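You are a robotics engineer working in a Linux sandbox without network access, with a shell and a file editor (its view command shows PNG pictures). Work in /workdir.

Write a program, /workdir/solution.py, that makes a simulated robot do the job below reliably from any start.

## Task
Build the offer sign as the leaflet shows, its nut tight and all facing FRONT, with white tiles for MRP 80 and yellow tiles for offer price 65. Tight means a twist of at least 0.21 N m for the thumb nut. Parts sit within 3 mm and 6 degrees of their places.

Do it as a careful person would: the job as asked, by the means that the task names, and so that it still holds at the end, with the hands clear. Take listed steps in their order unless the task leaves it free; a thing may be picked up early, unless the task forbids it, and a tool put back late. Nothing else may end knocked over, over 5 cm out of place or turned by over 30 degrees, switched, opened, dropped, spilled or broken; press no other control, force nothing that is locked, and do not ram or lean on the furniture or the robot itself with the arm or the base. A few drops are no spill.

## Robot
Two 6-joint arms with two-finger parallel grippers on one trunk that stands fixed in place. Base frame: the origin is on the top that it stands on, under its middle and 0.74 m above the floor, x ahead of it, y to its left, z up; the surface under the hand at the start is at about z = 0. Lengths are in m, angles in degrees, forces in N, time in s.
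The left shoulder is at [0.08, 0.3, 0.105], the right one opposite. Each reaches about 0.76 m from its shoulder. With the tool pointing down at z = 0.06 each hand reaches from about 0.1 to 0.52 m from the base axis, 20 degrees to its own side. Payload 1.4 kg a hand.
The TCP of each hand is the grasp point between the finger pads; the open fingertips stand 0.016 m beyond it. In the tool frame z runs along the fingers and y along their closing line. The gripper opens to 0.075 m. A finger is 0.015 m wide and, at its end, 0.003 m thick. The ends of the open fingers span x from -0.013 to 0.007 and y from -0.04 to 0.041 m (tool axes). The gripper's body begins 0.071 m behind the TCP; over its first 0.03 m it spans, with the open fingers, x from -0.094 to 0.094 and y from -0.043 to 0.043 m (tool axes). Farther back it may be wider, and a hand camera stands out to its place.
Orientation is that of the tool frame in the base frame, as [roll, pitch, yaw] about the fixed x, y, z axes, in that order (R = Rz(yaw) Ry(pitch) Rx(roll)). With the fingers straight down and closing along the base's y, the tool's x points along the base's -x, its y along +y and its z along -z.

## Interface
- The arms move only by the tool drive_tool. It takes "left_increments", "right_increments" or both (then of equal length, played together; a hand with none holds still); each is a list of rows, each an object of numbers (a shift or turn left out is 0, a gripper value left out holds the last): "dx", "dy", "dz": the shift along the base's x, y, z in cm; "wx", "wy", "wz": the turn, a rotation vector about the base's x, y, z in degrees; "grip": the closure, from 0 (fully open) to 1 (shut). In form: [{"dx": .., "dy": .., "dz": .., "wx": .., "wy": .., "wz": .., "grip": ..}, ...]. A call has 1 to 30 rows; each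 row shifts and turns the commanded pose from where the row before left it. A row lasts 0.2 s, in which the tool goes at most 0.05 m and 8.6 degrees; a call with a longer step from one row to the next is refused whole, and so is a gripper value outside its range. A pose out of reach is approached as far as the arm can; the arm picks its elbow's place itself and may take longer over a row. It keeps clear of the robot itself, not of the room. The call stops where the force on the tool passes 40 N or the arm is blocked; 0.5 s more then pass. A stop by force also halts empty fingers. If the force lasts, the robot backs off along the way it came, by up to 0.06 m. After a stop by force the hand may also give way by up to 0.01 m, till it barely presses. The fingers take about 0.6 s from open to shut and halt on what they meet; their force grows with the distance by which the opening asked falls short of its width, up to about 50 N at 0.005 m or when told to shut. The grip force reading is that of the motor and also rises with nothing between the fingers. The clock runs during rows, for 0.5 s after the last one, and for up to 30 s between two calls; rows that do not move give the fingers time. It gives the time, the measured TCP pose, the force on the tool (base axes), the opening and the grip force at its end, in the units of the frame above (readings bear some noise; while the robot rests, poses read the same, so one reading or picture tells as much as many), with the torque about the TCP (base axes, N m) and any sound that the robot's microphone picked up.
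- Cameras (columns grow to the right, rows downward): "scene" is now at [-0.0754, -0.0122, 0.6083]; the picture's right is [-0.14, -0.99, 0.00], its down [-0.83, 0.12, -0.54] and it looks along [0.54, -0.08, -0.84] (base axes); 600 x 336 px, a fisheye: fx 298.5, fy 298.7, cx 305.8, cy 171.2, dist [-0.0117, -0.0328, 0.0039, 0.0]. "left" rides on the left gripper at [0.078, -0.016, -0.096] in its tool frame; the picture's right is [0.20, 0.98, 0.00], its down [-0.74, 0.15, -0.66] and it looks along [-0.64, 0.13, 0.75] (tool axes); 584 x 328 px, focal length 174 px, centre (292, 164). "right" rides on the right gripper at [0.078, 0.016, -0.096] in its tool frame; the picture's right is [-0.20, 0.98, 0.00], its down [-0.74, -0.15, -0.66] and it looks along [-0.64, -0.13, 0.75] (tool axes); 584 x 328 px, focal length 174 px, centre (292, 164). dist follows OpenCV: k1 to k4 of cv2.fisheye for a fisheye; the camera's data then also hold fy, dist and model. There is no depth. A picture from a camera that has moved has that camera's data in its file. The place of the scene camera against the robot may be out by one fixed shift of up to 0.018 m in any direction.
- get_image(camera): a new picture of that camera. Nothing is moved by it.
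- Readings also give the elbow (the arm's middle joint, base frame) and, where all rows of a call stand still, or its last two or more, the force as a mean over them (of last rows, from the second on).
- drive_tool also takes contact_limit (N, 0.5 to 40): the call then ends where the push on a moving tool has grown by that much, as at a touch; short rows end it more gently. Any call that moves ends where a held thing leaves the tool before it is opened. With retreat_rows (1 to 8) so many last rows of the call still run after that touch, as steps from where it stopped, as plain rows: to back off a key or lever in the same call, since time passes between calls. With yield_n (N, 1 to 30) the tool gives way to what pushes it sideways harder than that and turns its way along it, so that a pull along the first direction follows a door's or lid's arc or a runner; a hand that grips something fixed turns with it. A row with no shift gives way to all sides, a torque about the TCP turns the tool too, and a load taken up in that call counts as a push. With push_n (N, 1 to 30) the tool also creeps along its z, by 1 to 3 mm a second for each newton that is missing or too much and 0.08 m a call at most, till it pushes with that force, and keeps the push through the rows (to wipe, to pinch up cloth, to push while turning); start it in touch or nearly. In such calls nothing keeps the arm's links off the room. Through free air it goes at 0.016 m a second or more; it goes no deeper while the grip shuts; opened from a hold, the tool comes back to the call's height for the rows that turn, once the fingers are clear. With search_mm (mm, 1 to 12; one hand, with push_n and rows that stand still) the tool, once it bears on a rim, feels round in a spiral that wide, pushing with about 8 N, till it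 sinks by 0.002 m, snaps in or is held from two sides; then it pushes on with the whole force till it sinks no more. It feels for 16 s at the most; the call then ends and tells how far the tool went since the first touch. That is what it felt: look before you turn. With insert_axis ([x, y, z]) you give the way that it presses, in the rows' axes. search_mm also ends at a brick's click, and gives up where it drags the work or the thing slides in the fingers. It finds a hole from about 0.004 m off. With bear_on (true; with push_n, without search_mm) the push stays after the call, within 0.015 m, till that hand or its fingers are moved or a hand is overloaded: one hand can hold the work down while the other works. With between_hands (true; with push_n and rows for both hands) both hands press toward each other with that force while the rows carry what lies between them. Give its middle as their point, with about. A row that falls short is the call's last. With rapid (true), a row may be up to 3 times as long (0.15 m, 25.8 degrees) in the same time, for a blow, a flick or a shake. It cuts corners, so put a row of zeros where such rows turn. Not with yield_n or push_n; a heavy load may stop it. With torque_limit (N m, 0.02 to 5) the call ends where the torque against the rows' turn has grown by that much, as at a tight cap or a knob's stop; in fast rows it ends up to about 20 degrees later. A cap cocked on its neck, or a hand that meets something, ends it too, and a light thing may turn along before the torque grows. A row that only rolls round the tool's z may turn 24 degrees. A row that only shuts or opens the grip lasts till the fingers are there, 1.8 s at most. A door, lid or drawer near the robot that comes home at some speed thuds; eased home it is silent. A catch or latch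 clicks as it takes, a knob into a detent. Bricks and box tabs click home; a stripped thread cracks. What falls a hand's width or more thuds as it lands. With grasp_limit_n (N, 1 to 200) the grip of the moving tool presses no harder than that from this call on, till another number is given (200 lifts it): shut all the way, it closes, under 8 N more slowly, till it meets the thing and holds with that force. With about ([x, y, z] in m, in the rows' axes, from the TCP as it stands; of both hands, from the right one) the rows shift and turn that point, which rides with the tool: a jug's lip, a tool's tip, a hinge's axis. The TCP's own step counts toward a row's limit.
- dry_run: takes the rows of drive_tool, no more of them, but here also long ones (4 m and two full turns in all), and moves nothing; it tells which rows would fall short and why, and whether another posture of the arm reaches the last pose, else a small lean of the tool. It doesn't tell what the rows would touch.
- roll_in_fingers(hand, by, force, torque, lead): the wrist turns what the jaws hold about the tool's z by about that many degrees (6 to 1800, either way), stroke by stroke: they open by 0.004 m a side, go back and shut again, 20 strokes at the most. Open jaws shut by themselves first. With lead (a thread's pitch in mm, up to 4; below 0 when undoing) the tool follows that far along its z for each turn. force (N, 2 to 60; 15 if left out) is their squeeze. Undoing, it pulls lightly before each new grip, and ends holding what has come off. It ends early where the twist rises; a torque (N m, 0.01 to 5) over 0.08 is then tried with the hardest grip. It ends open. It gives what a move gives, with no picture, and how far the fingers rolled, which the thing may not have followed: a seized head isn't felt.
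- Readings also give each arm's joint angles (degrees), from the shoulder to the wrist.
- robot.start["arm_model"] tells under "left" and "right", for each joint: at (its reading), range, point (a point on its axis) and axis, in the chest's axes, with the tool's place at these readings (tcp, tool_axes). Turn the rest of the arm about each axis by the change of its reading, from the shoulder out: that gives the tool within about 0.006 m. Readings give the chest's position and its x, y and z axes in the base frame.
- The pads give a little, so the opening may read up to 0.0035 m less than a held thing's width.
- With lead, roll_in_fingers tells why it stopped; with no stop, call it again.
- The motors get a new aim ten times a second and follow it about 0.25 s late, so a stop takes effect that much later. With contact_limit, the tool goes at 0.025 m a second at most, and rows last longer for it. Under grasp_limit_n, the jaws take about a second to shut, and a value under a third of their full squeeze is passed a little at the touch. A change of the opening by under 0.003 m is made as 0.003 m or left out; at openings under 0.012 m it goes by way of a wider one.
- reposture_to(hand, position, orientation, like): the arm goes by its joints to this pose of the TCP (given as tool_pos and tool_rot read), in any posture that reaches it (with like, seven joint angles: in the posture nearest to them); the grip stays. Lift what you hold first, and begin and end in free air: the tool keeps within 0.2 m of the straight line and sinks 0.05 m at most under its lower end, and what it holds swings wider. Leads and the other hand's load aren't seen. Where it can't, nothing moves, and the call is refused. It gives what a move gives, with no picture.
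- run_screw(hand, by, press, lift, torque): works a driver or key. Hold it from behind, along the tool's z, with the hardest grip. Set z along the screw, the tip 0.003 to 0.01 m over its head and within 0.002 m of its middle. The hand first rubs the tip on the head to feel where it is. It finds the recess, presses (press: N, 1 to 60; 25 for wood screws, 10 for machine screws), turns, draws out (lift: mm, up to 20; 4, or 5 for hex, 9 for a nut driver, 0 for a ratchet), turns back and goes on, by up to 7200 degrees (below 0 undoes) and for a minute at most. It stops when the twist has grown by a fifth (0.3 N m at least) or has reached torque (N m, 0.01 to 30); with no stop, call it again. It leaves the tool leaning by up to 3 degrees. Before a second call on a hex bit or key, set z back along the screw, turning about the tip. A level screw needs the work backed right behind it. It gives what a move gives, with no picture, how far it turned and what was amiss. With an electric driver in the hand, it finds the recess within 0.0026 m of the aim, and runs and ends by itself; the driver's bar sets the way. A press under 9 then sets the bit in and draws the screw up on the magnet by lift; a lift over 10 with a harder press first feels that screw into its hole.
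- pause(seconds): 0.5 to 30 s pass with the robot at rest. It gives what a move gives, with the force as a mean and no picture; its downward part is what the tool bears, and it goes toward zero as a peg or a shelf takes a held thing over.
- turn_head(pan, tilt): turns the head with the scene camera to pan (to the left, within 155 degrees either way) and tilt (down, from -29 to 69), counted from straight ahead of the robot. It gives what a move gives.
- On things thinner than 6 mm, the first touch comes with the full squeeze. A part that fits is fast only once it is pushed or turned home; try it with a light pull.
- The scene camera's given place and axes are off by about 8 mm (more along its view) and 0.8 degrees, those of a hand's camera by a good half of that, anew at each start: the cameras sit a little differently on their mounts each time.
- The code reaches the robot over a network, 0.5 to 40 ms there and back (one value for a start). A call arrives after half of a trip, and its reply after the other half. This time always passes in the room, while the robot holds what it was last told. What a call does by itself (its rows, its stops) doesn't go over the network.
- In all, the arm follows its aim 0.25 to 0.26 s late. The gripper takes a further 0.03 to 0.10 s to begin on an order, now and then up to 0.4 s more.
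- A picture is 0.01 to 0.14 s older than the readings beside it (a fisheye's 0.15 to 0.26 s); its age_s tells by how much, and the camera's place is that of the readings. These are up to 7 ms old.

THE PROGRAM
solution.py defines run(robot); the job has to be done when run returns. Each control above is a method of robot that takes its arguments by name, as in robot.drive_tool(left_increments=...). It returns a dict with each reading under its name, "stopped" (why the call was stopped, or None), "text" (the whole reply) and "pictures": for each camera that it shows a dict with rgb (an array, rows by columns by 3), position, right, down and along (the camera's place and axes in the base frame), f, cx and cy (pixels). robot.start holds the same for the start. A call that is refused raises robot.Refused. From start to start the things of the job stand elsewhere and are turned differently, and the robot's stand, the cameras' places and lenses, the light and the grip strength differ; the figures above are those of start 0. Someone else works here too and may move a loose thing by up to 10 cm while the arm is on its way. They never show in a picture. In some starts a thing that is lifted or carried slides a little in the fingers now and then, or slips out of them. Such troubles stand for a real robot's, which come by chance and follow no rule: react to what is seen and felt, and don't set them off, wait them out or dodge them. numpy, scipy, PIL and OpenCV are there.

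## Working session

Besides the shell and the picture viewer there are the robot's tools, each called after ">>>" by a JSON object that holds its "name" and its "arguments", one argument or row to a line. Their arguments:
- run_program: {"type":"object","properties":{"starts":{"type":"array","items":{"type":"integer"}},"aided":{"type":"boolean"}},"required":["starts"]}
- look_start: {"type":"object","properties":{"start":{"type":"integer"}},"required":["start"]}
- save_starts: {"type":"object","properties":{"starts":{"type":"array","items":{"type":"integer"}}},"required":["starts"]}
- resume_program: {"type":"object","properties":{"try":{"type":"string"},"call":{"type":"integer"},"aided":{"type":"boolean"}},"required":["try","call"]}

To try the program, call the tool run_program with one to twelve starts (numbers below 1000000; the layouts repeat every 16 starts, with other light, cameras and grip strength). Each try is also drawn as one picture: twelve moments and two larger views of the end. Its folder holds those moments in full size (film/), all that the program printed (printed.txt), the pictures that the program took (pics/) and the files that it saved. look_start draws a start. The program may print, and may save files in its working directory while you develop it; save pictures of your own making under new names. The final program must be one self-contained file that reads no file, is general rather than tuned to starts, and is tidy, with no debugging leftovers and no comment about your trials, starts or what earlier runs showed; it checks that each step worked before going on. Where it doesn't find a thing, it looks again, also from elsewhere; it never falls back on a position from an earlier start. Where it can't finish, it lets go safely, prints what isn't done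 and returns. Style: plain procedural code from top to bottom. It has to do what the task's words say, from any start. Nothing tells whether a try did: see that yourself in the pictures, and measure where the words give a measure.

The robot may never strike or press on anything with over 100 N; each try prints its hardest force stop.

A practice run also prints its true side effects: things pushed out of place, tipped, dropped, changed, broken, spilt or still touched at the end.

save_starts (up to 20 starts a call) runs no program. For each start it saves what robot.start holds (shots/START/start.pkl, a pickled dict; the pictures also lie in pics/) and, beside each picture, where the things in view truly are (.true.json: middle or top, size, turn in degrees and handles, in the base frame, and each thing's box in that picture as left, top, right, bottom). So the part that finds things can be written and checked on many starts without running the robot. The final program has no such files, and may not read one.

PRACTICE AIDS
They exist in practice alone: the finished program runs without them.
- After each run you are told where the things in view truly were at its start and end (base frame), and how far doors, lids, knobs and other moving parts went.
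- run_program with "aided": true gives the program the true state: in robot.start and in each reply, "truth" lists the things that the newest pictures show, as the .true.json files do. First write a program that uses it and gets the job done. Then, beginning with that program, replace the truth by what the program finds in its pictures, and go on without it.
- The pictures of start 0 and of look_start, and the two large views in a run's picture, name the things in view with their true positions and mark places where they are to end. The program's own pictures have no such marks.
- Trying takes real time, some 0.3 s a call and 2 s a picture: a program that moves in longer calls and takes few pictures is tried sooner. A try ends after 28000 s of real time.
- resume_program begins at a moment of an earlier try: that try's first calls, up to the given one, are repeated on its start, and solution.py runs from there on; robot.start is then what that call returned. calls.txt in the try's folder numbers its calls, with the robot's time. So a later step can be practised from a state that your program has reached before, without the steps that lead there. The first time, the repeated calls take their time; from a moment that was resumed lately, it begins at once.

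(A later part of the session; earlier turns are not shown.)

```bash
cd /workdir; cat src/j_plan.py src/k_hold.py; for f in hook common x3lib x6lib x8 util lg tr vw; do echo "#### $f"; cat dev/$f.py; done
```

```text
from i_move import *
# ---------------------------------------------------------------- room to move

AMPLE = 0.04  # a clearance beyond this counts for nothing more


def skin(solids, spacing):
    """Points spread over the surfaces of the solids."""
    points = []
    for body in solids:
        for a, b, c in body.corners[ConvexHull(body.corners).simplices]:
            count = int(3 * max(np.linalg.norm(b - a), np.linalg.norm(c - a), np.linalg.norm(c - b)) / spacing) + 1
            u, v = np.tril_indices(count + 1)
            points.append(a + np.outer(count - u, b - a) / count + np.outer(v, c - a) / count)
    corners = [body.corners for body in solids]
    points, kept = np.vstack(corners + points), []
    while len(points):
        kept.append(points[0])
        points = points[np.linalg.norm(points - points[0], axis=1) > 0.75 * spacing]
    return np.array(kept)


FINGER_SKIN = np.vstack([FINGER_TIP, skin(FINGERS[1].solids, 0.012)])
HAND_SKINS = {hand: skin([BODY] + CAMERA_SOLIDS[hand], 0.016) for hand in HANDS}
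LINK_SKINS = [skin(solids, spacing) for solids, spacing in zip(LINK_SOLIDS, (0.05, 0.045, 0.028, 0.03))]
PART_SKINS = {kind: skin(part.solids, 0.014) for kind, part in MODELS.items()}


def clearance(s, bodies, points, floor=0.01):
    """Distance of each point from the bodies, the clutter and the table top, which counts as lying `floor` lower."""
    flat = points.reshape(-1, 3)
    room = np.minimum(flat[:, 2] + floor, AMPLE)
    if s.clutter is not None:
        cells = (flat - np.r_[GRID[0, 0], 0]) / (2 * CELL)
        room = np.minimum(room, ndimage.map_coordinates(s.clutter, cells.T, order=1, mode="nearest"))
    x, y, z = np.ascontiguousarray(flat.T)
    for _, pose, solids in bodies:
        corners = apply(pose, np.vstack([body.corners for body in solids]))
        low, high = corners.min(0) - AMPLE, corners.max(0) + AMPLE
        near = np.flatnonzero((z < high[2]) & (z > low[2]) & (y < high[1]) & (y > low[1]) & (x < high[0]) & (x > low[0]))
        if len(near):
            room[near] = np.minimum(room[near], -depth_in(solids, apply(inverse(pose), flat[near])))
    return room.reshape(points.shape[:-1])


def riders_of(s, parent):
    """The parts that move with a hand or a part."""
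    direct = [name for name in PARTS if name in s.things and s.things[name].parent == parent]
    return direct + [name for rider in direct for name in riders_of(s, rider)]


def obstacles(s, hands, without=()):
    """All bodies but these hands' own, what they hold, and the parts named."""
    skipped = list(without) + [name for hand in hands for name in riders_of(s, hand)]
    return [body for body in all_bodies(s) if not body[0].startswith(tuple(hands)) and body[0] not in skipped]


def arm_room(s, hand, q, width, bodies, load=None):
    """Least clearance of the arm at each row of motor angles; the fingertips and a load may go close by things."""
    arm = s.arms[hand]
    poses = base_error(hand, arm.errors) @ np.array(links(hand, np.nan_to_num(q + joint_errors(hand, arm, q))))
    finger = FINGER_SKIN + [0, width / 2, 0]
    points = np.vstack([finger, finger * [1, -1, 1], HAND_SKINS[hand]])
    grip = apply(poses[4], points)
    room = (clearance(s, bodies, grip) + 0.008 * ramp(points[:, 2], -0.015, 0.005)).min(-1)
    limbs = np.concatenate([apply(pose, link) for pose, link in zip(poses, LINK_SKINS)], -2)
    room = np.minimum(room, clearance(s, [body for body in bodies if body[0] != "base"], limbs).min(-1))
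    if load is not None:
        load = apply(poses[4], load)
        room = np.minimum(room, clearance(s, bodies, load, 0).min(-1))
        grip = np.concatenate([grip, load], -2)
    own = -depth_in(LINK_SOLIDS[0], apply(inverse(poses[0]), grip)).max(-1) - 0.01
    return np.where(joint_room(q) < -0.2 * DEG, -1, np.minimum(room, own))


def load_of(s, hand):
    """Points on all that the hand carries, in the tool's frame, or None."""
    points = [apply(relative(s, name, hand)[0], PART_SKINS[s.things[name].kind]) for name in riders_of(s, hand)]
    return np.vstack(points) if points else None


def within_reach(s, hand, poses, pivot=np.zeros(3)):
    """Motor angles for tool poses; where the wrist can't bend far enough, the tool leans about the pivot instead."""
    q = motor_angles(s, hand, poses)
    for _ in range(4):
        excess = np.nan_to_num(np.maximum(q[..., 3] - JOINT_HIGH[3] + 0.1 * DEG, 0))
        centre = shift(*np.moveaxis(apply(poses, pivot), -1, 0)) @ turn(2, np.nan_to_num(q[..., 0]))
        poses = centre @ turn(1, -0.7 * excess) @ inverse(centre) @ poses
        q = motor_angles(s, hand, poses)
    return q


def leg_is_clear(s, hand, a, b, ends, bodies, load):
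    """Whether the straight way between two sets of angles is clear; near the trip's ends less room will do."""
    q = np.linspace(a, b, int(np.abs(b - a).max() / (2.5 * DEG)) + 2)
    needed = np.min([0.7 * room + 0.0006 * np.abs(q - end).max(1) / DEG for end, room in ends], 0)
    return all((arm_room(s, hand, q[k::3], s.arms[hand].width, bodies, load) > np.minimum(needed[k::3], 0.02)).all()
               for k in range(min(3, len(q))))


def route(s, hand, goal):
    """Motor angles that lead to the goal clear of everything, by way of up to two postures; None if there are none."""
    start, bodies, load = s.arms[hand].q, obstacles(s, [hand]), load_of(s, hand)
    rooms = arm_room(s, hand, np.array([start, goal]), s.arms[hand].width, bodies, load)
    ends = list(zip((start, goal), np.minimum(rooms, rooms / 0.7) - 0.001))
    if leg_is_clear(s, hand, start, goal, ends, bodies, load):
        return [goal]
    random = np.random.default_rng(0)
    rise = np.array([0, -25, -25, 0, 0, 0]) * DEG
    mix, size = random.uniform(-0.1, 1.1, (400, 1)).clip(0, 1), random.uniform(0.1, 1.5, (400, 1))
    vias = start + mix * (goal - start) + size * (rise + random.normal(size=(400, 6)) * [8, 8, 12, 14, 8, 15] * DEG)
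    vias = np.clip(vias, JOINT_LOW + 2 * DEG, JOINT_HIGH - 2 * DEG)
    vias = vias[arm_room(s, hand, vias, s.arms[hand].width, bodies, load) > 0.022]
    vias = vias[np.argsort(np.linalg.norm(vias - start, axis=1) + np.linalg.norm(vias - goal, axis=1))]
    outs, ins = [], []
    for via in vias[::max(1, len(vias) // 60)]:
        leaves, arrives = (leg_is_clear(s, hand, end, via, ends, bodies, load) for end in (start, goal))
        if leaves and arrives:
            return [via, goal]
        pairs = [(via, other) for other in ins[-4:]] * leaves + [(other, via) for other in outs[-4:]] * arrives
        for first, second in pairs:
            if leg_is_clear(s, hand, first, second, ends, bodies, load):
                return [first, second, goal]
        outs, ins = outs + [via] * leaves, ins + [via] * arrives
    return None


def travel(s, hand, goal, **options):
    path = route(s, hand, goal)
    if path is None:
        raise Unfinished(f"the {hand} arm finds no clear way")
    return follow(s, hand, path, **options)


def line_to(s, hand, goal, pivot=np.zeros(3), **options):
    """Takes the tool along a straight line to the goal."""
    start = pose_of(s, hand)
    twist = to_twist(inverse(start) @ goal)
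    count = int(max(np.linalg.norm(twist[:3]) / 0.008, np.linalg.norm(twist[3:]) / (4 * DEG))) + 1
    path = within_reach(s, hand, np.array([start @ from_twist(twist * k / count) for k in range(1, count + 1)]), pivot)
    if np.isnan(path).any():
        raise Unfinished(f"the {hand} arm can't reach that far")
    return follow(s, hand, path, **options)


def park(s, hand):
    goal = np.array([30 * SIDE[hand], -10, 80, 65, 0, 0]) * DEG
    if np.abs(s.arms[hand].q - goal).max() > 4 * DEG:
        travel(s, hand, goal)


def viewpoint(s, hand, spots, weigh=None, keep_clear=(), seed=0):
    """Motor angles from which the hand's camera sees the spots from close by; `weigh` rates the lines of sight."""
    arm, mount, random, count = s.arms[hand], s.things[hand + " camera"].pose, np.random.default_rng(seed), 6000
    middle, distance = spots.mean(0), random.uniform(0.11, 0.34, count)
    eyes = (shift(*middle) @ turn(2, random.uniform(-np.pi, np.pi, count)) @ turn(1, random.uniform(100, 175, count) * DEG)
            @ shift(0, 0, -distance) @ turn(2, random.uniform(-np.pi, np.pi, count))
            @ turn(0, random.uniform(-25, 5, count) * DEG) @ turn(1, random.uniform(-25, 25, count) * DEG))
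    q = motor_angles(s, hand, eyes @ inverse(mount))
    seen = apply(inverse(eyes), spots)
    framed = (np.abs(seen[..., 0]) < 1.35 * seen[..., 2]) & (np.abs(seen[..., 1]) < 0.8 * seen[..., 2])
    worth = framed.mean(1) ** 2 / (distance + 0.08) * (weigh((middle - eyes[:, :3, 3]) / distance[:, None]) if weigh else 1)
    worth *= (joint_room(q) > 4 * DEG) / (1 + 0.06 * np.nan_to_num(np.linalg.norm(q - arm.q, axis=1)))
    order = np.argsort(-worth)[:min(400, (worth > 0).sum())]
    bodies = obstacles(s, [hand])
    order = order[arm_room(s, hand, q[order], arm.width, bodies + list(keep_clear)) > 0.032][:40]
    own = [(np.eye(4), [BODY])] + [(finger_offset(s, hand, side), FINGERS[side].solids) for side in FINGERS]
    for k in order:
        shows = framed[k]
        for pose, solids in [body[1:] for body in bodies] + [(eyes[k] @ inverse(mount) @ a, b) for a, b in own]:
            shows = shows & ~hides(solids, apply(inverse(pose), eyes[k, :3, 3]), apply(inverse(pose), spots), -1 * MM)
        worth[k] *= (shows.sum() / framed[k].sum()) ** 2
    return q[order[np.argsort(-worth[order])]]


def go_and_look(s, hand, spots, **options):
    """Looks at the spots with the hand's camera; None if it can't get a view of them."""
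    for goal in viewpoint(s, hand, spots, **options)[:4]:
        path = route(s, hand, goal)
        if path is not None:
            follow(s, hand, path, rest=2)
            return look(s, hand)
    return None
from j_plan import *
# ---------------------------------------------------------------- taking hold of parts
# A hold is the tool's pose in the part's frame. The pads lie on upright faces, and the tool may lean along them.


def hold_kind(width, opening, heights, lean, turns, draw, top):
    """`draw` is how far the part has to go straight up to come free, `top` the height that the fingers pass."""
    leans = np.linspace(-lean, lean, 2 * int(lean / 7) + 1) * DEG
    height, lean, yaw = (a.reshape(-1, turns) for a in np.meshgrid(heights, leans, np.arange(turns) / turns * 2 * np.pi, indexing="ij"))
    holds = shift(0, 0, height) @ turn(2, yaw) @ turn(1, lean) @ DOWN
    return SimpleNamespace(width=width, opening=opening, holds=holds, draw=draw, round=turns > 2, lean=lean,
                           hover=np.maximum(top + 0.028 - height, 0.04))


HOLDS = {
    "foot": hold_kind(0.008, 0.04, (0.075, 0.11), 35, 24, 0.02, ROD_TOP),
    "column": hold_kind(0.026, 0.052, (0.035, 0.05), 35, 24, 0.01, COLUMN_HEIGHT),
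    "rail": hold_kind(0.028, 0.052, (0.0215,), 35, 2, 0.01, RAIL_HEIGHT),
    "nut": hold_kind(0.031, 0.055, (0.0185,), 0, 24, 0.01, NUT_HEIGHT),
    "white": hold_kind(0.012, 0.034, (0.043,), 42, 2, 0.02, TILE_HEIGHT),
    "header": hold_kind(0.008, 0.04, (0.1, 0.112), 42, 2, 0.027, HEADER_HEIGHT),
}
HOLDS["yellow"] = HOLDS["white"]


def raised(pose, height):
    return shift(0, 0, height) @ pose


def reach_margin(s, hand, kind, pose, rise):
    """For each hold, the room that the joints have from the part's pose up to `rise` over it; 1 is plenty."""
    tools = pose[..., None, None, :, :] @ kind.holds
    rooms = [joint_room(motor_angles(s, hand, raised(tools, height))) for height in (0, rise)]
    return np.minimum(np.minimum(*rooms) / (6 * DEG) + 0.3, 1)


def hold_margin(s, hand, name, pose, rise, bodies):
    """For each hold, the lesser of the joints' room and the open hand's clearance; 1 is plenty."""
    kind = HOLDS[s.things[name].kind]
    margin = reach_margin(s, hand, kind, pose, rise)
    bodies = bodies + [(name, pose, s.things[name].model.solids)]
    for height in (0 * kind.hover, 0.5 * kind.hover, kind.hover, 0 * kind.hover + rise):
        good = margin > 0
        q = within_reach(s, hand, raised(pose @ kind.holds[good], height[good]))
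        margin[good] = np.minimum(margin[good], (arm_room(s, hand, q, kind.opening, bodies) - 0.003) / 0.007)
    return margin


def best_carry(s, name, target, rise):
    """The hand and the holds, where the part is and at the target, that leave most margin; the margin comes first."""
    kind, options = HOLDS[s.things[name].kind], []
    for hand in HANDS:
        bodies = obstacles(s, HANDS, [name] + riders_of(s, name))
        here = hold_margin(s, hand, name, pose_of(s, name), kind.draw, bodies)
        there = hold_margin(s, hand, name, target, rise, bodies)
        pairs = np.minimum(here[:, :, None], there[:, None, :]) - (0 if kind.round else 9 * (1 - np.eye(2)))
        rolls = [np.abs(np.nan_to_num(motor_angles(s, hand, pose @ kind.holds)[..., 4:])).sum(-1) for pose in (pose_of(s, name), target)]
        liking = pairs - 0.5 * np.abs(kind.lean[:, :, None]) - 0.03 * (rolls[0][:, :, None] + rolls[1][:, None, :])
        liking -= sum(np.linalg.norm((pose - BASE[hand])[:2, 3]) for pose in (pose_of(s, name), target))
        k, a, b = np.unravel_index(liking.argmax(), liking.shape)
        options.append((liking.max(), SimpleNamespace(margin=pairs[k, a, b], hand=hand, hold=kind.holds[k, a],
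                                                      tool=target @ kind.holds[k, b], hover=kind.hover[k, a])))
    return max(options, key=lambda option: option[0])[1]


def set_opening(s, hand, opening, **options):
    take_reading(s, s.robot.drive_tool(**{hand + "_increments": [{"grip": float(1 - opening / OPEN)}]}, **options))


def enter_in_hand(s, name, hand):
    """The pads have centred the part between them and laid its faces along them."""
    thing, tool = s.things[name], pose_of(s, hand)
    pose = inverse(tool) @ pose_of(s, name)
    if HOLDS[thing.kind].round and name != "foot":
        pose = pose @ turn(2, np.arctan2(-pose[1, 0], pose[1, 1]))
    up = pose[:3, 2] * [1, 0, 1] / np.hypot(pose[0, 2], pose[2, 2])
    height = -pose[:3, 3] @ pose[:3, 2]
    across = Y * np.sign(pose[1, 1]) if name != "foot" else np.cross(up, pose[:3, 0])
    across = across / np.linalg.norm(across)
    centre = (pose[:3, 3] + height * pose[:3, 2]) * [1, 0, 1]
    pose[:3, :3], pose[:3, 3] = np.c_[np.cross(across, up), across, up], centre - height * up
    enter(s, name, hand, pose, np.zeros(6), thing.kind)
    loosen(s, name, spread_of(2, 2, 2, 2, 2, 3) if name == "foot" else spread_of(1.5, 0.3, 1, 0.4, 1.5, 0.4), height * Z)
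#### hook
# ---- development logging
import pickle, copy, time
np.set_printoptions(precision=2,suppress=True,linewidth=200)
TN={'sign foot':'foot','price rail':'rail','sign column':'column','thumb nut':'nut','header board':'header'}
for _k,_n in enumerate(['zero','three','eight','five','six','seven']): TN[_n+' tile']='tile %d'%_k
def truth_poses(truth):
    out={}
    for t in truth or []:
        if t['name'] in TN:
            c=t['centre']; out[TN[t['name']]]=shift(c[0],c[1],c[2]-t['size'][2]/2)@turn(2,t['yaw']*DEG)
    return out
class Spy:
    def __init__(self,robot): self.robot=robot; self.start=robot.start; self.Refused=robot.Refused; self.n=0; self.s=None; self.truth={}; self.log=open('log.pkl','wb')
    def __getattr__(self,name):
        def call(**k):
            if name=='get_image' and self.s is not None:
                st=copy.copy(self.s); st.robot=None; st.reading={a:b for a,b in st.reading.items() if a not in('pictures',)}
                st=copy.copy(st); st.things={a:SimpleNamespace(**{**vars(b),'model':None}) for a,b in st.things.items()}
                state=pickle.dumps(st)
            else: state=None
            r=getattr(self.robot,name)(**k); self.n+=1
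            self.truth.update(truth_poses(r.get('truth')))
            rr=dict(r)
            if rr.get('pictures'): rr['pictures']={c:{**p,'rgb':cv2.imencode('.png',p['rgb'])[1]} for c,p in rr['pictures'].items()}
            pickle.dump(dict(n=self.n,name=name,args=k,reply=rr,state=state),self.log); self.log.flush()
            return r
        return call
def fitline(fits): return ' '.join(f"{n.replace('tile ','t')[:4]}:{f.share:.2f}{'' if fits_well(f) else '!'}" for n,f in fits.items() if f is not None)
def err(s,name):
    T=s.robot.truth.get(name)
    if T is None: return None
    P=pose_of(s,name); return np.r_[(P[:3,3]-T[:3,3])*1e3,to_twist(inverse(T)@P)[3:]/DEG]
def short(s,h):
    r=s.reading; return f"#{s.robot.n} t={r['time_s']} p={np.array(r[h+'_tool_pos'])*1e3} F={np.array(r.get(h+'_mean force',r[h+'_wrist_force']))} T={r[h+'_ft_torque']} w={r[h+'_width']*1e3:.1f} stop={r['stopped']}"
def extra(s):
    return [l for l in s.reading['text'].split('\n') if not l.startswith(('left_','right_','time_s','chest','head pan')) and 'joints allow' not in l]
def checkpoint(s,label,**extra):
    st=copy.copy(s); st.robot=None; st.reading={a:b for a,b in st.reading.items() if a!='pictures'}
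    pickle.dump((st,s.robot.n,s.robot.truth,extra),open(f'ck_{label}.pkl','wb')); label[:4]=='turn' or print('CHECKPOINT',label,s.robot.n)
def restore(robot,run,label):
    import glob
    s,n,truth,extra=pickle.load(open(glob.glob(f'/workdir/runs/{run:03d}_*/ck_{label}.pkl')[0],'rb'))
    for t in s.things.values(): t.model=MODELS.get(t.kind)
    s.robot=Spy(robot); s.robot.n=n; s.robot.truth=truth; s.robot.s=s
    return s,SimpleNamespace(**extra)
#### common
def tool(p,head,pitch=0,roll=0): return shift(*p)@turn(2,head*DEG)@turn(1,-pitch*DEG)@turn(2,roll*DEG)@DOWN
def boot(robot):
    robot=Spy(robot); s=new_state(robot); robot.s=s
    for h in HANDS: follow(s,h,[np.array([0,5,70,65,0,0])*DEG,np.array([30*SIDE[h],-10,80,65,0,0])*DEG])
    robot.turn_head(pan=0,tilt=60); p=robot.get_image(camera='scene')['pictures']['scene']
    enter(s,'scene camera','table',given_eye(p),spread_of(10,10,14,.8,.8,.8)); TP=robot.truth
    for n in('foot','rail','nut','column'):
        if n in TP: enter(s,n,'table',TP[n],spread_of(.5,.5,.1,.05,.05,.5*(n not in ROUND)))
    h=TP['header']; enter(s,'stand','table',shift(h[0,3],round((h[1,3]-.025)/.05)*.05+.025,0),spread_of(1,1,.1,.05,.05,.3))
    enter(s,'header','stand',shift(0,0,.006),spread_of(.7,.7,.2,2.5,.1,.3))
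    enter(s,'rack','table',shift(h[0,3]-.06,pose_of(s,'stand')[1,3]-.465,0)@turn(2,-90*DEG),spread_of(1,1,.1,.05,.05,.3))
    for k,(x,y) in enumerate(RACK_PLACES): enter(s,TILES[k],'rack',shift(x,y,RACK_FLOOR),spread_of(.4,.4,.2,1,.3,.7),'white' if k<3 else 'yellow')
    fit_picture(s,prepare(s,'scene',p),[n for n in PARTS if n!='header'])
    return s
def go(s,h,T,**k):
    q=motor_angles(s,h,T); 
    if joint_room(q)<-0.5*DEG: print('NO ROOM',q/DEG)
    return follow(s,h,[q],**k)
def off(s,h,T):
    P=pose_of(s,h); return np.r_[(P[:3,3]-T[:3,3])*1e3,Rotation.from_matrix(P[:3,:3]@T[:3,:3].T).as_rotvec(degrees=True)]
def fine(s,h,T,tol=0.5,n=6):
    out=[]
    for k in range(n):
        e=off(s,h,T); out.append(np.linalg.norm(e[:3]))
        if out[-1]<tol: break
        go(s,h,T,rest=2)
    print('  fine',np.array(out),off(s,h,T))
def see(s,c):
    print('  look',c,fitline(look(s,c).fits))
def raw(s,h,rows,**k):
    take_reading(s,s.robot.drive_tool(**{h+'_increments':rows},**k)); print('   raw',rows[0],len(rows),k,short(s,h),extra(s))
def grip(s,h,w,**k):
    take_reading(s,s.robot.drive_tool(**{h+'_increments':[{'grip':1-w/OPEN}]},**k))
#### x3lib
def pick(s,name,c):
    h=c.hand; kind=HOLDS[s.things[name].kind]; print('PICK',name,h,round(c.margin,2),to_twist(c.hold@DOWN)*[1e3,1e3,1e3,57,57,57])
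    travel(s,h,within_reach(s,h,raised(pose_of(s,name)@c.hold,c.hover+.01)),opening=kind.opening,rest=2); see(s,h)
    line_to(s,h,raised(pose_of(s,name)@c.hold,0.012),pace=.6); see(s,h)
    line_to(s,h,raised(pose_of(s,name)@c.hold,0.001),pace=.6)
    n=s.robot.n; r=settle(s,h,pose_of(s,name)@c.hold,np.eye(4),spread_of(1.2,1,1,1.5,2,1.5)); print('  settle',r,s.robot.n-n,err(s,name))
    set_opening(s,h,0); print('  shut',short(s,h),extra(s)); enter_in_hand(s,name,h)
    line_to(s,h,raised(pose_of(s,h),.04),pace=.4,rest=3); print('  up',short(s,h),extra(s)); see(s,h); print('  err',err(s,name))
def hover(s,name,c,parent,seat,entry,tol):
    h=c.hand; o=OTHER[h]
    if HOLDS[s.things[name].kind].round: seat=seat@turn(2,yaw_of(inverse(pose_of(s,parent)@seat)@c.tool@s.things[name].pose))
    def goal(dz): return pose_of(s,parent)@raised(seat,entry+dz)
    inhand=lambda: s.things[name].pose
    travel(s,h,within_reach(s,h,goal(.014)@inverse(inhand()),inhand()[:3,3]),pace=.7,rest=2)
    loosen(s,name,spread_of(1,.1,1,.1,1,.1),inverse(inhand())[:3,3]); see(s,h)
    eye=pose_of(s,h+' camera'); along=goal(0)[:3,3]-eye[:3,3]; along/=np.linalg.norm(along)
    spots=np.vstack([apply(pose_of(s,name),PART_SKINS[s.things[name].kind][::3]),apply(goal(0),[[0,0,0]]*5)])
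    kc=[(n,raised(p,-dz),so) for n,p,so in hand_bodies(s,h) for dz in(entry/2,entry+.014)]
    p=go_and_look(s,o,spots,weigh=lambda d:np.linalg.norm(np.cross(d,along),axis=1)*np.hypot(d[:,0],d[:,1]),keep_clear=kc); print('  obs',p and fitline(p.fits),err(s,name))
    line_to(s,h,goal(.004)@inverse(inhand()),inhand()[:3,3],pace=.5)
    for k in range(2):
        n=s.robot.n; r=settle(s,h,goal(.003),inhand(),tol); see(s,h); see(s,o)
        print('  settle',round(r,2),s.robot.n-n-2,'off',to_twist(inverse(goal(0))@pose_of(s,name))*[1e3,1e3,1e3,57,57,57],'err',err(s,name),err(s,parent))
    n=s.robot.n; r=settle(s,h,goal(.003),inhand(),tol); print('  settle',round(r,2),s.robot.n-n)
    return goal,seat
def where(s,name,goal): return to_twist(inverse(goal(0))@pose_of(s,name))*[1e3,1e3,1e3,57,57,57]
def dip(s,name,h,goal,dz):
    arm=s.arms[h]; J=adjoint(inverse(s.things[name].pose))@joint_twists(h,arm.q); d=(dz-where(s,name,goal)[2]*1e-3)/J[2,1]
    lead=arm.sticks.mean(0); lead[1]=arm.sticks[1,1]+d
    drive(s,h,[arm.q+lead*np.array([1,k,1,1,1,1]) for k in(.5,.75,1)],rest=3); print('  dip',where(s,name,goal),short(s,h))
def lower(s,name,h,goal,entry):
    if where(s,name,goal)[2]>-2:
        raw(s,h,[{}]*5,push_n=4,search_mm=4,insert_axis=[0,0,-1]); s.arms[h].aim=s.arms[h].q.copy(); print('  after search',where(s,name,goal)); see(s,OTHER[h])
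        if where(s,name,goal)[2]>-2: raise Unfinished('stuck')
    inhand=s.things[name].pose
    while where(s,name,goal)[2]*1e-3>-entry+.001:
        z0=where(s,name,goal)[2]*1e-3; z=max(z0-.03,-entry-.001)
        line_to(s,h,goal(z)@inverse(inhand),inhand[:3,3],pace=.3,rest=3); print('  lower',z,where(s,name,goal),short(s,h))
        if z0-where(s,name,goal)[2]*1e-3<.002: break
def release(s,name,c,parent,seat,spread):
    h=c.hand; kind=HOLDS[s.things[name].kind]
    set_opening(s,h,kind.opening); enter(s,name,parent,seat,spread,s.things[name].kind); loosen(s,'foot',spread_of(1.5,1.5,0,0,0,1))
    line_to(s,h,raised(pose_of(s,h),c.hover+.02),pace=.6); see(s,OTHER[h]); see(s,h); print('  placed',s.robot.truth[name][:3,3]*1e3,err(s,name),err(s,'foot'))
    park(s,OTHER[h])
#### x6lib
def tr(s,names=('nut','rail','foot')): return ' '.join(f"{n}:{(s.robot.truth[n][:3,3]*1e3).round(0)},{round(yaw_of(s.robot.truth[n])/DEG)}" for n in names)
def arc(s,h,z0,z1,a0,a1):
    axis=shift(*pose_of(s,'foot')[:3,3]); az=np.arctan2(*(axis-BASE[h])[1::-1,3])
    n=int(abs(a1-a0)/(6*DEG))+2
    return within_reach(s,h,axis@shift(0,0,np.linspace(z0,z1,n))@turn(2,az+np.linspace(a0,a1,n))@DOWN)
#### x8
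def heal(s,h): a=s.arms[h]; a.aim=a.q+np.clip(a.aim-a.q,*a.sticks)
def down(s,name,h,goal,zs):
    inh=s.things[name].pose
    for z in zs: line_to(s,h,goal(z)@inverse(inh),inh[:3,3],pace=.3,rest=3); print('  down',z,where(s,name,goal),short(s,h),extra(s))
def run(robot):
    s,x=restore(robot,16,'grip'); h=x.h; z=.1412
    follow(s,h,arc(s,h,z,z,50*DEG,30*DEG)[1:],rest=3); print(short(s,h))
    drive(s,h,[s.arms[h].q]); set_opening(s,h,.05); enter(s,'nut','foot',shift(0,0,.12),spread_of(.2,.2,.5,.2,.2,0))
    line_to(s,h,raised(pose_of(s,h),.04)); heal(s,h); see(s,h); park(s,'left'); park(s,h); heal(s,h)
    for name,x in (('tile 2',-.094),('tile 0',-.052)):
        seat=shift(x,0,.014); entry=.02
        c=best_carry(s,name,pose_of(s,'rail')@seat,entry+.004); pick(s,name,c); h=c.hand
        goal,seat=hover(s,name,c,'rail',seat,entry,spread_of(.4,.4,1.5,1.2,1.2,1)); checkpoint(s,name[-1],c=c,seat=seat,entry=entry)
        dip(s,name,h,goal,-.005); down(s,name,h,goal,(-.015,-.022,-.028,-.034)); see(s,OTHER[h]); print(where(s,name,goal),tr(s,(name,'rail')))
        drive(s,h,[s.arms[h].q]); set_opening(s,h,.034); hand_over(s,name,'rail'); loosen(s,name,spread_of(1,1,2,2,2,2))
        line_to(s,h,raised(pose_of(s,h),.05),pace=.6); heal(s,h); see(s,OTHER[h]); print(to_twist(s.things[name].pose)*[1e3,1e3,1e3,57,57,57],tr(s,(name,'rail'))); park(s,OTHER[h])
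    park(s,h); name='header'; seat=shift(0,0,.014)
    opts=[(best_carry(s,name,pose_of(s,'rail')@seat@turn(2,a),entry+.004),a) for a in(0,np.pi)]; print([(o.hand,o.margin) for o,a in opts])
    c,a=max(opts,key=lambda o:o[0].margin); seat=seat@turn(2,a); pick(s,name,c); h=c.hand
    goal,seat=hover(s,name,c,'rail',seat,entry,spread_of(.4,.4,1.5,1.2,.6,.25)); checkpoint(s,'header',c=c,seat=seat,entry=entry)
    dip(s,name,h,goal,-.003); down(s,name,h,goal,(-.008,-.015,-.022,-.028,-.034)); see(s,OTHER[h]); print(where(s,name,goal),tr(s,(name,'rail')))
    drive(s,h,[s.arms[h].q]); set_opening(s,h,.034); hand_over(s,name,'rail'); loosen(s,name,spread_of(1,1,2,2,2,2))
    line_to(s,h,raised(pose_of(s,h),.05),pace=.6); see(s,OTHER[h]); print(to_twist(s.things[name].pose)*[1e3,1e3,1e3,57,57,57],tr(s,(name,'rail')))
#### util
import sys,pickle,time; sys.path.insert(0,'/workdir/src')
from mont import mont
import numpy as np, cv2
np.set_printoptions(precision=2,suppress=True,linewidth=200)
import glob as _g,os as _o; exec("from %s import *"%_o.path.basename(sorted(_g.glob("/workdir/src/[a-z]_*.py"))[-1])[:-3])
TN={'sign foot':'foot','price rail':'rail','sign column':'column','thumb nut':'nut','header board':'header'}
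for k,n in enumerate(['zero','three','eight','five','six','seven']): TN[n+' tile']='tile %d'%k
def truth_poses(truth):
    out={}
    for t in truth or []:
        if t['name'] in TN:
            c=t['centre']; out[TN[t['name']]]=shift(c[0],c[1],c[2]-t['size'][2]/2)@turn(2,t['yaw']*DEG)
    return out
def overlay(pic,fits,scale=2):
    im=cv2.resize(pic.rgb.astype(np.uint8),None,fx=scale,fy=scale,interpolation=cv2.INTER_CUBIC)
    for n,f in fits.items():
        if f is None: continue
        ok=fits_well(f)
        for p,g in zip(f.edges.pixel,f.found):
            p=(p+0.5)*scale-0.5
            cv2.circle(im,(int(p[0]*16),int(p[1]*16)),16,((0,255,255) if g else (0,0,255)) if ok else ((255,160,0) if g else (255,0,255)),-1,cv2.LINE_AA,4)
    return im
def err(s,name,T):
    d=to_twist(inverse(T)@pose_of(s,name)); return np.r_[(pose_of(s,name)[:3,3]-T[:3,3])*1e3,d[3:]/DEG]
def fitline(fits): return ' '.join(f"{n.replace('tile ','t')}:{f.share:.2f}/{f.surprise:.0f}/{f.filled:.1f}{'' if fits_well(f) else '!'}" for n,f in fits.items() if f is not None)
def load(run):
    import glob
    f=open(glob.glob(f'/workdir/runs/{int(run):03d}_*/log.pkl')[0],'rb'); L=[]
    while True:
        try: L.append(pickle.load(f))
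        except EOFError: return L
def picture(item):
    (c,p),=item['reply']['pictures'].items(); return c,{**p,'rgb':cv2.imdecode(p['rgb'],1)}
def state(item):
    s=pickle.loads(item['state'])
    for t in s.things.values(): t.model=MODELS.get(t.kind)
    return s
def step(T,r):
    U=T.copy(); U[:3,3]+=np.array([r.get(k,0) for k in('dx','dy','dz')])/100
    U[:3,:3]=Rotation.from_rotvec([r.get(k,0) for k in('wx','wy','wz')],degrees=True).as_matrix()@T[:3,:3]; return U
#### lg
from util import *
L=load(sys.argv[1]); a,b=int(sys.argv[2]),int(sys.argv[3])
for it in L:
    if a<=it['n']<=b and it['name']!='get_image':
        r=it['reply']; A=it['args']; h=A.get('hand') or ('left' if 'left_increments' in A else 'right')
        rows=A.get(h+'_increments',[]); tot=np.array([[x.get(k,0) for k in('dx','dy','dz','wx','wy','wz')] for x in rows]).sum(0)*[10,10,10,1,1,1] if rows else ''
        ex=[l for l in r['text'].split('\n') if not l.startswith(('left_','right_','time_s','chest','head pan')) and 'joints allow' not in l]
        print(it['n'],h[0],len(rows),tot,'p',np.array(r[h+'_tool_pos'])*1e3,'q',backward(h,read_pose(r,h))/DEG,'F',np.array(r.get(h+'_mean force',r[h+'_wrist_force'])).round(1),r['stopped'] or '',' '.join(ex)[:int(sys.argv[4]) if len(sys.argv)>4 else 150])
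#### tr
from util import *
L=load(sys.argv[1]); names=sys.argv[2].split(','); last={}
for it in L:
    tp=truth_poses(it['reply'].get('truth'))
    for n in names:
        if n in tp:
            v=np.r_[tp[n][:3,3]*1e3,yaw_of(tp[n])/DEG].round(1)
            if n not in last or np.abs(v-last[n]).max()>0.15: print(it['n'],it['name'],it['args'].get('camera',''),n,v); last[n]=v
#### vw
from util import *
L={it['n']:it for it in load(sys.argv[1])}; ims=[]
for n in map(int,sys.argv[2].split(',')):
    while L[n]['name']!='get_image': n+=1
    it=L[n]; s=state(it); c,p=picture(it); pic=prepare(s,c,p)
    if c in HANDS and s.arms[c].width>0.03 and not held_by(s,c): fit_fingers(s,pic,c)
    fits=fit_picture(s,pic); print(n,c,fitline(fits))
    im=overlay(pic,fits,2) if len(sys.argv)<4 else cv2.resize(pic.rgb.astype(np.uint8),None,fx=2,fy=2,interpolation=cv2.INTER_CUBIC)
    ims.append(cv2.resize(im,(876,492),interpolation=cv2.INTER_AREA) if ',' in sys.argv[2] else im)
if len(ims)>1:
    ims+=[0*ims[0]]*(len(ims)%2); ims=[np.vstack([np.hstack(ims[k:k+2]) for k in range(0,len(ims),2)])]
cv2.imwrite('/workdir/v/a.png',ims[0][...,::-1])
```

View /workdir/start0/pics/000_scene.png

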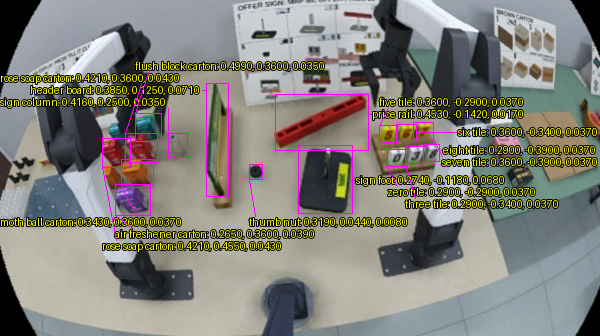

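```bash
cd /workdir; ls runs shots | head -80; ls runs/017_start3 runs/017_start3/pics | head -40; cat dev/t12.py dev/t16.py dev/mont.py; for f in t7 t8 t9 t10 t11 t13 t14 t15; do echo "## $f"; cat dev/$f.py; done
```

```text
runs:
002_start1
003_start3
004_start0
005_start8
006_start12
007_start10
008_start5
008_start9
009_start5
010_start10
011_start0
012_start3
013_start3
014_start3
015_start3
016_start3
017_start3

shots:
0
1
10
11
12
13
14
15
2
3
4
5
6
7
8
9
runs/017_start3:
calls.txt
ck_0.pkl
ck_2.pkl
film
film.png
log.pkl
pics
printed.txt
solution.py

runs/017_start3/pics:
212_right.json
212_right.png
216_right.json
216_right.png
218_right.json
218_right.png
233_right.json
233_right.png
236_right.json
236_right.png
239_left.json
239_left.png
251_right.json
251_right.png
252_left.json
252_left.png
257_right.json
257_right.png
258_left.json
258_left.png
265_left.json
265_left.png
269_left.json
269_left.png
272_right.json
272_right.png
274_right.json
274_right.png
from util import *
L={it['n']:it for it in load(sys.argv[1])}; ns=[int(x) for x in sys.argv[2].split(',')]
mont([picture(L[n])[1]['rgb'] for n in ns],'/workdir/v/a.png',int(sys.argv[3]),float(sys.argv[4]),ns)
from util import *
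best={}
for run in (11,12,13,17):
    for it in load(run):
        if it['name']!='get_image' or not it['state'] or it['args']['camera']=='scene': continue
        s=state(it); c=it['args']['camera']; pic=None
        for name in TILES+['rail']:
            v,_=relative(s,name,c+' camera'); eye=inverse(v)[:3,3]-[0,0,.03]; d=np.linalg.norm(eye); q=-eye[1]/d/d
            if q<2: continue
            if pic is None: pic=prepare(s,c,picture(it)[1]); fit_picture(s,pic); v,_=relative(s,name,c+' camera')
            w,h,y=(.036,.062,-.006) if name!='rail' else (.276,.034,-.014)
            zz,xx=np.mgrid[h:0:-.0005,-w/2:w/2:.0005]; P=apply(v,np.stack([xx,0*xx+y,zz],-1))
            sh=unhidden(pic,all_bodies(s),name,pose_of(s,pic.camera),P[::4,::4].reshape(-1,3)).mean()
            best.setdefault(name,[]).append((q*sh**2,sample(pic.rgb,project(pic,P)).astype(np.uint8)))
rows=[]
for k in range(2): rows.append(np.hstack([np.pad(sorted(best[n],key=lambda b:-b[0])[k][1],((0,2),(0,20),(0,0))) for n in TILES]))
for k in (0,3): rows.append(np.pad(sorted(best['rail'],key=lambda b:-b[0])[k][1],((0,2),(0,0),(0,0))))
W=min(r.shape[1] for r in rows); cv2.imwrite('/workdir/v/a.png',cv2.resize(np.vstack([r[:,:W] for r in rows]),None,fx=2,fy=2)[...,::-1]); print([r.shape for r in rows])
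import cv2,numpy as np
def mont(ims,path,cols=3,scale=1.0,labels=None):
    out=[]
    for i,im in enumerate(ims):
        im=np.ascontiguousarray(im)
        if scale!=1: im=cv2.resize(im,None,fx=scale,fy=scale,interpolation=cv2.INTER_CUBIC)
        else: im=im.copy()
        cv2.putText(im,str(labels[i] if labels else i),(5,20),0,0.6,(255,0,255),2); out.append(im)
    H=max(o.shape[0] for o in out); W=max(o.shape[1] for o in out)
    out=[np.pad(o,((0,H-o.shape[0]),(0,W-o.shape[1]),(0,0))) for o in out]
    while len(out)%cols: out.append(np.zeros_like(out[0]))
    cv2.imwrite(path,np.vstack([np.hstack(out[i:i+cols]) for i in range(0,len(out),cols)])[:,:,::-1])
## t7
t0=__import__('time').time()
from util import *
print(time.time()-t0,len(FINGER_SKIN),len(HAND_SKINS['left']),[len(x) for x in LINK_SKINS],{k:len(v) for k,v in PART_SKINS.items()})
it=[i for i in load(7) if i['name']=='get_image'][1]
s=state(it); s.clutter=None
it=[i for i in load(7) if i['name']=='get_image'][0]; c,p=picture(it); 
s0=state(it); s.arms=s0.arms
pic=prepare(s,c,p); t0=time.time(); map_clutter(s,pic); print(time.time()-t0)
H=(s.clutter<0).sum(-1)
im=np.dstack([np.clip(H*5,0,255)]*3).astype(np.uint8)[::-1,::-1]
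mont([cv2.resize(im,None,fx=4,fy=4,interpolation=0),p['rgb']],'../v/a.png',cols=2)
def tool(p,head,pitch=0,roll=0): return shift(*p)@turn(2,head*DEG)@turn(1,-pitch*DEG)@turn(2,roll*DEG)@DOWN
for T in(tool([.246,-.022,.019],55),tool([.246,-.022,.019],0),tool([.246,-.022,.06],-20),tool([.45,-.243,.05],4,0,90)):
    q=motor_angles(s,'right',T); t0=time.time(); r=arm_room(s,'right',q[None],.05,obstacles(s,['right'])); print(q/DEG,r*1e3,time.time()-t0)
    if r>0: t0=time.time(); print(np.array(route(s,'right',q))/DEG,time.time()-t0)
## t8
from util import *
rs=np.arange(.12,.56,.03); print('r    ',(rs*100).round())
for z in (.05,.10,.14,.155,.17,.19,.225,.24):
    out=[]
    for r in rs:
        for lean in range(0,70):
            q=backward('right',shift(.06+r,-.3,z)@turn(1,-lean*DEG)@DOWN)
            if joint_room(q)>=0: break
        out.append(lean)
    print(z,np.array(out), (backward('right',shift(.06+rs,-.3,z)@DOWN)[:,3]/DEG).round())
## t9
from util import *
L=load(11)
for it in L:
    if it['name']=='get_image' and it['state']:
        s=state(it)
        if 'stand' in s.things: print(it['n'],it['args'],to_twist(pose_of(s,'stand'))*[1e3,1e3,1e3,57,57,57],to_twist(s.things['header'].pose)*[1e3,1e3,1e3,57,57,57],to_twist(pose_of(s,'rack'))*[1e3,1e3,1e3,57,57,57])
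## t10
from util import *
L={it['n']:it for it in load(11)}; ims=[]
for n in (29,31):
    it=L[n]; s=state(it); c,p=picture(it); pic=prepare(s,c,p); fit_fingers(s,pic,c)
    v,sl=relative(s,'stand',pic.camera); print('sd',np.sqrt(np.diag(sl@s.cov@sl.T))*[1e3,1e3,1e3,57,57,57])
    e0=pose_of(s,pic.camera)
    s.things['stand'].pose=shift(.385,.125,0); s.things['header'].pose=shift(0,0,.006)
    renew_play(s,c,1.0*DEG)
    f=fit_picture(s,pic,['stand','column','stand']); print(fitline(f),to_twist(inverse(e0)@pose_of(s,pic.camera))*[1e3,1e3,1e3,57,57,57], (pose_of(s,pic.camera)-e0)[:3,3]*1e3)
    f.update(fit_picture(s,pic,['header'])); print(fitline(f),to_twist(s.things['header'].pose)*[1e3,1e3,1e3,57,57,57])
    ims.append(overlay(pic,f,3)[:,:1000])
cv2.imwrite('/workdir/v/a.png',np.hstack(ims)[...,::-1])
## t11
from util import *
import glob
out=[]
for run in (5,6,7,9,10,11):
    try: L=load(run)
    except Exception as e: print(run,e); continue
    T={}
    for it in L:
        T.update(truth_poses(it['reply'].get('truth')))
        if it['name']=='get_image' and it['args']['camera']!='scene' and 'header' in T:
            c,p=picture(it); e=given_eye(p)
            for side in(-1,1):
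                P=apply(inverse(e)@T['header'],[side*.126,0,.08]); u=P[:2]/P[2]*174+[292,164]
                if P[2]>0 and 50<u[0]<534 and 40<u[1]<240: out.append((np.linalg.norm(P),run,it['n'],u,p['rgb']))
out.sort(key=lambda o:o[0]); ims=[]
for d,run,n,u,rgb in out[:12]:
    x,y=u.astype(int); ims.append(np.pad(rgb,((70,70),(70,70),(0,0)))[y:y+140,x:x+140])
mont(ims,'/workdir/v/a.png',4,3,[f'{o[1]}/{o[2]} {o[0]:.2f}' for o in out[:12]])
## t13
from calib import *
def make(L,t,low,stripe,lx,lw,ld,top):
    edges = block(0, L, t, stripe, top, GREEN, (40, 2, 9), bottom=False)
    for side in (-1, 1):
        face, along = side * t/2 * Y, side * X
        edges += line(face - 0.13 * along + stripe * Z, face + 0.13 * along + stripe * Z, side * Y, side * Y, (YELLOW, GREEN), 30)
        edges += line(face + 0.118 * along + low * Z, face - 0.118 * along + low * Z, side * Y, -Z, (YELLOW, GREEN), 30)
        edges += block(side * lx, lw, ld, 0, low, GREEN, (3, 3, 12), top=False)
    legs = [box(side * lx, lw, ld, 0, low) for side in (-1, 1)]
    return model(edges, [box(0, L, t, low, top)] + legs)
calibrate([10,11,12],'header',make,dict(L=.264,t=.008,low=.071,stripe=.0767,lx=.126,lw=.012,ld=.012,top=.13),['low','stripe','top'],maxd=.35,iters=2)
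def rail(s1,s2,sw,sd,hw,hd,r,lx):
    edges = block(0, 0.276, 0.028, 0, RAIL_HEIGHT, RED, (40, 5, 5))
    for x in (-s2,-s1,s1,s2): edges += outline(rectangle(x, 0, sw, sd)[::-1], RAIL_HEIGHT, Z, (RED, HOLE), (6, 3))
    for x in (-lx, lx): edges += outline(rectangle(x, 0, hw, hd)[::-1], RAIL_HEIGHT, Z, (RED, HOLE), (3, 3))
    edges += ring(RAIL_HEIGHT * Z, r, Z, -1, (RED, HOLE), 10)
    return model(edges, [box(0, 0.276, 0.028, 0, RAIL_HEIGHT)])
calibrate([10,11,12],'rail',rail,dict(s1=.052,s2=.094,sw=.0375,sd=.0135,hw=.0135,hd=.0135,r=.0047,lx=.126),['s1','s2','sw','sd','hw','hd','r','lx'],maxd=.25,iters=2)
calibrate([10,11,12],'stand',lambda a,b,c:block_model(a,b,c,WOOD,(30,6,4)),dict(a=.3,b=.04,c=.028),['a','b','c'],iters=2)
calibrate([10,11,12],'rack',lambda a,b,c:block_model(a,b,c,WOOD,(20,14,4)),dict(a=.165,b=.115,c=.022),['a','b','c'],iters=2)
## t14
from util import *
L={it['n']:it for it in load(11)}; s=state(L[38]); h='left'
seat=shift(0,0,ROD_TOP+.014); inh=s.things['column'].pose
for yaw in range(0,360,30):
    q=within_reach(s,h,pose_of(s,'foot')@seat@turn(2,yaw*DEG)@inverse(inh),inh[:3,3])
    if joint_room(q)>-.01:
        t=time.time(); r=route(s,h,q)
        print(yaw,q/DEG,arm_room(s,h,np.array([s.arms[h].q,q]),s.arms[h].width,obstacles(s,[h]),load_of(s,h)),r and len(r),time.time()-t)
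print(s.arms['right'].q/DEG)
## t15
from util import *
for run in (11,12,13,17):
    D=[]; last=None
    for it in load(run):
        if it['name']=='get_image' and it['state']:
            s=state(it); r=s.reading
            for h in HANDS:
                if h+'_ft_torque' not in r: continue
                a=s.arms[h]; T=forward(h,a.q); W=np.r_[T[:3,:3].T@r.get(h+'_mean force',r[h+'_wrist_force']),T[:3,:3].T@r[h+'_ft_torque']]
                D.append(np.r_[(a.aim-a.q)/DEG,-joint_twists(h,a.q).T@W])
    D=np.unique(np.array(D).round(3),axis=0)
    print(run,len(D),'Nm/deg',np.array([np.polyfit(D[:,j],D[:,6+j],1)[0] for j in range(6)]),'corr',np.array([np.corrcoef(D[:,j],D[:,6+j])[0,1] for j in range(6)]))
L={it['n']:it for it in load(11)}
for n in(21,23):
    s=state(L[n]); h='right'; a=s.arms[h]; r=s.reading; T=forward(h,a.q); W=np.r_[T[:3,:3].T@r[h+'_mean force'],T[:3,:3].T@r[h+'_ft_torque']]
    print((a.aim-a.q)/DEG,-joint_twists(h,a.q).T@W,joint_twists(h,a.q)[:3].T@T[2,:3]*16.5)
```

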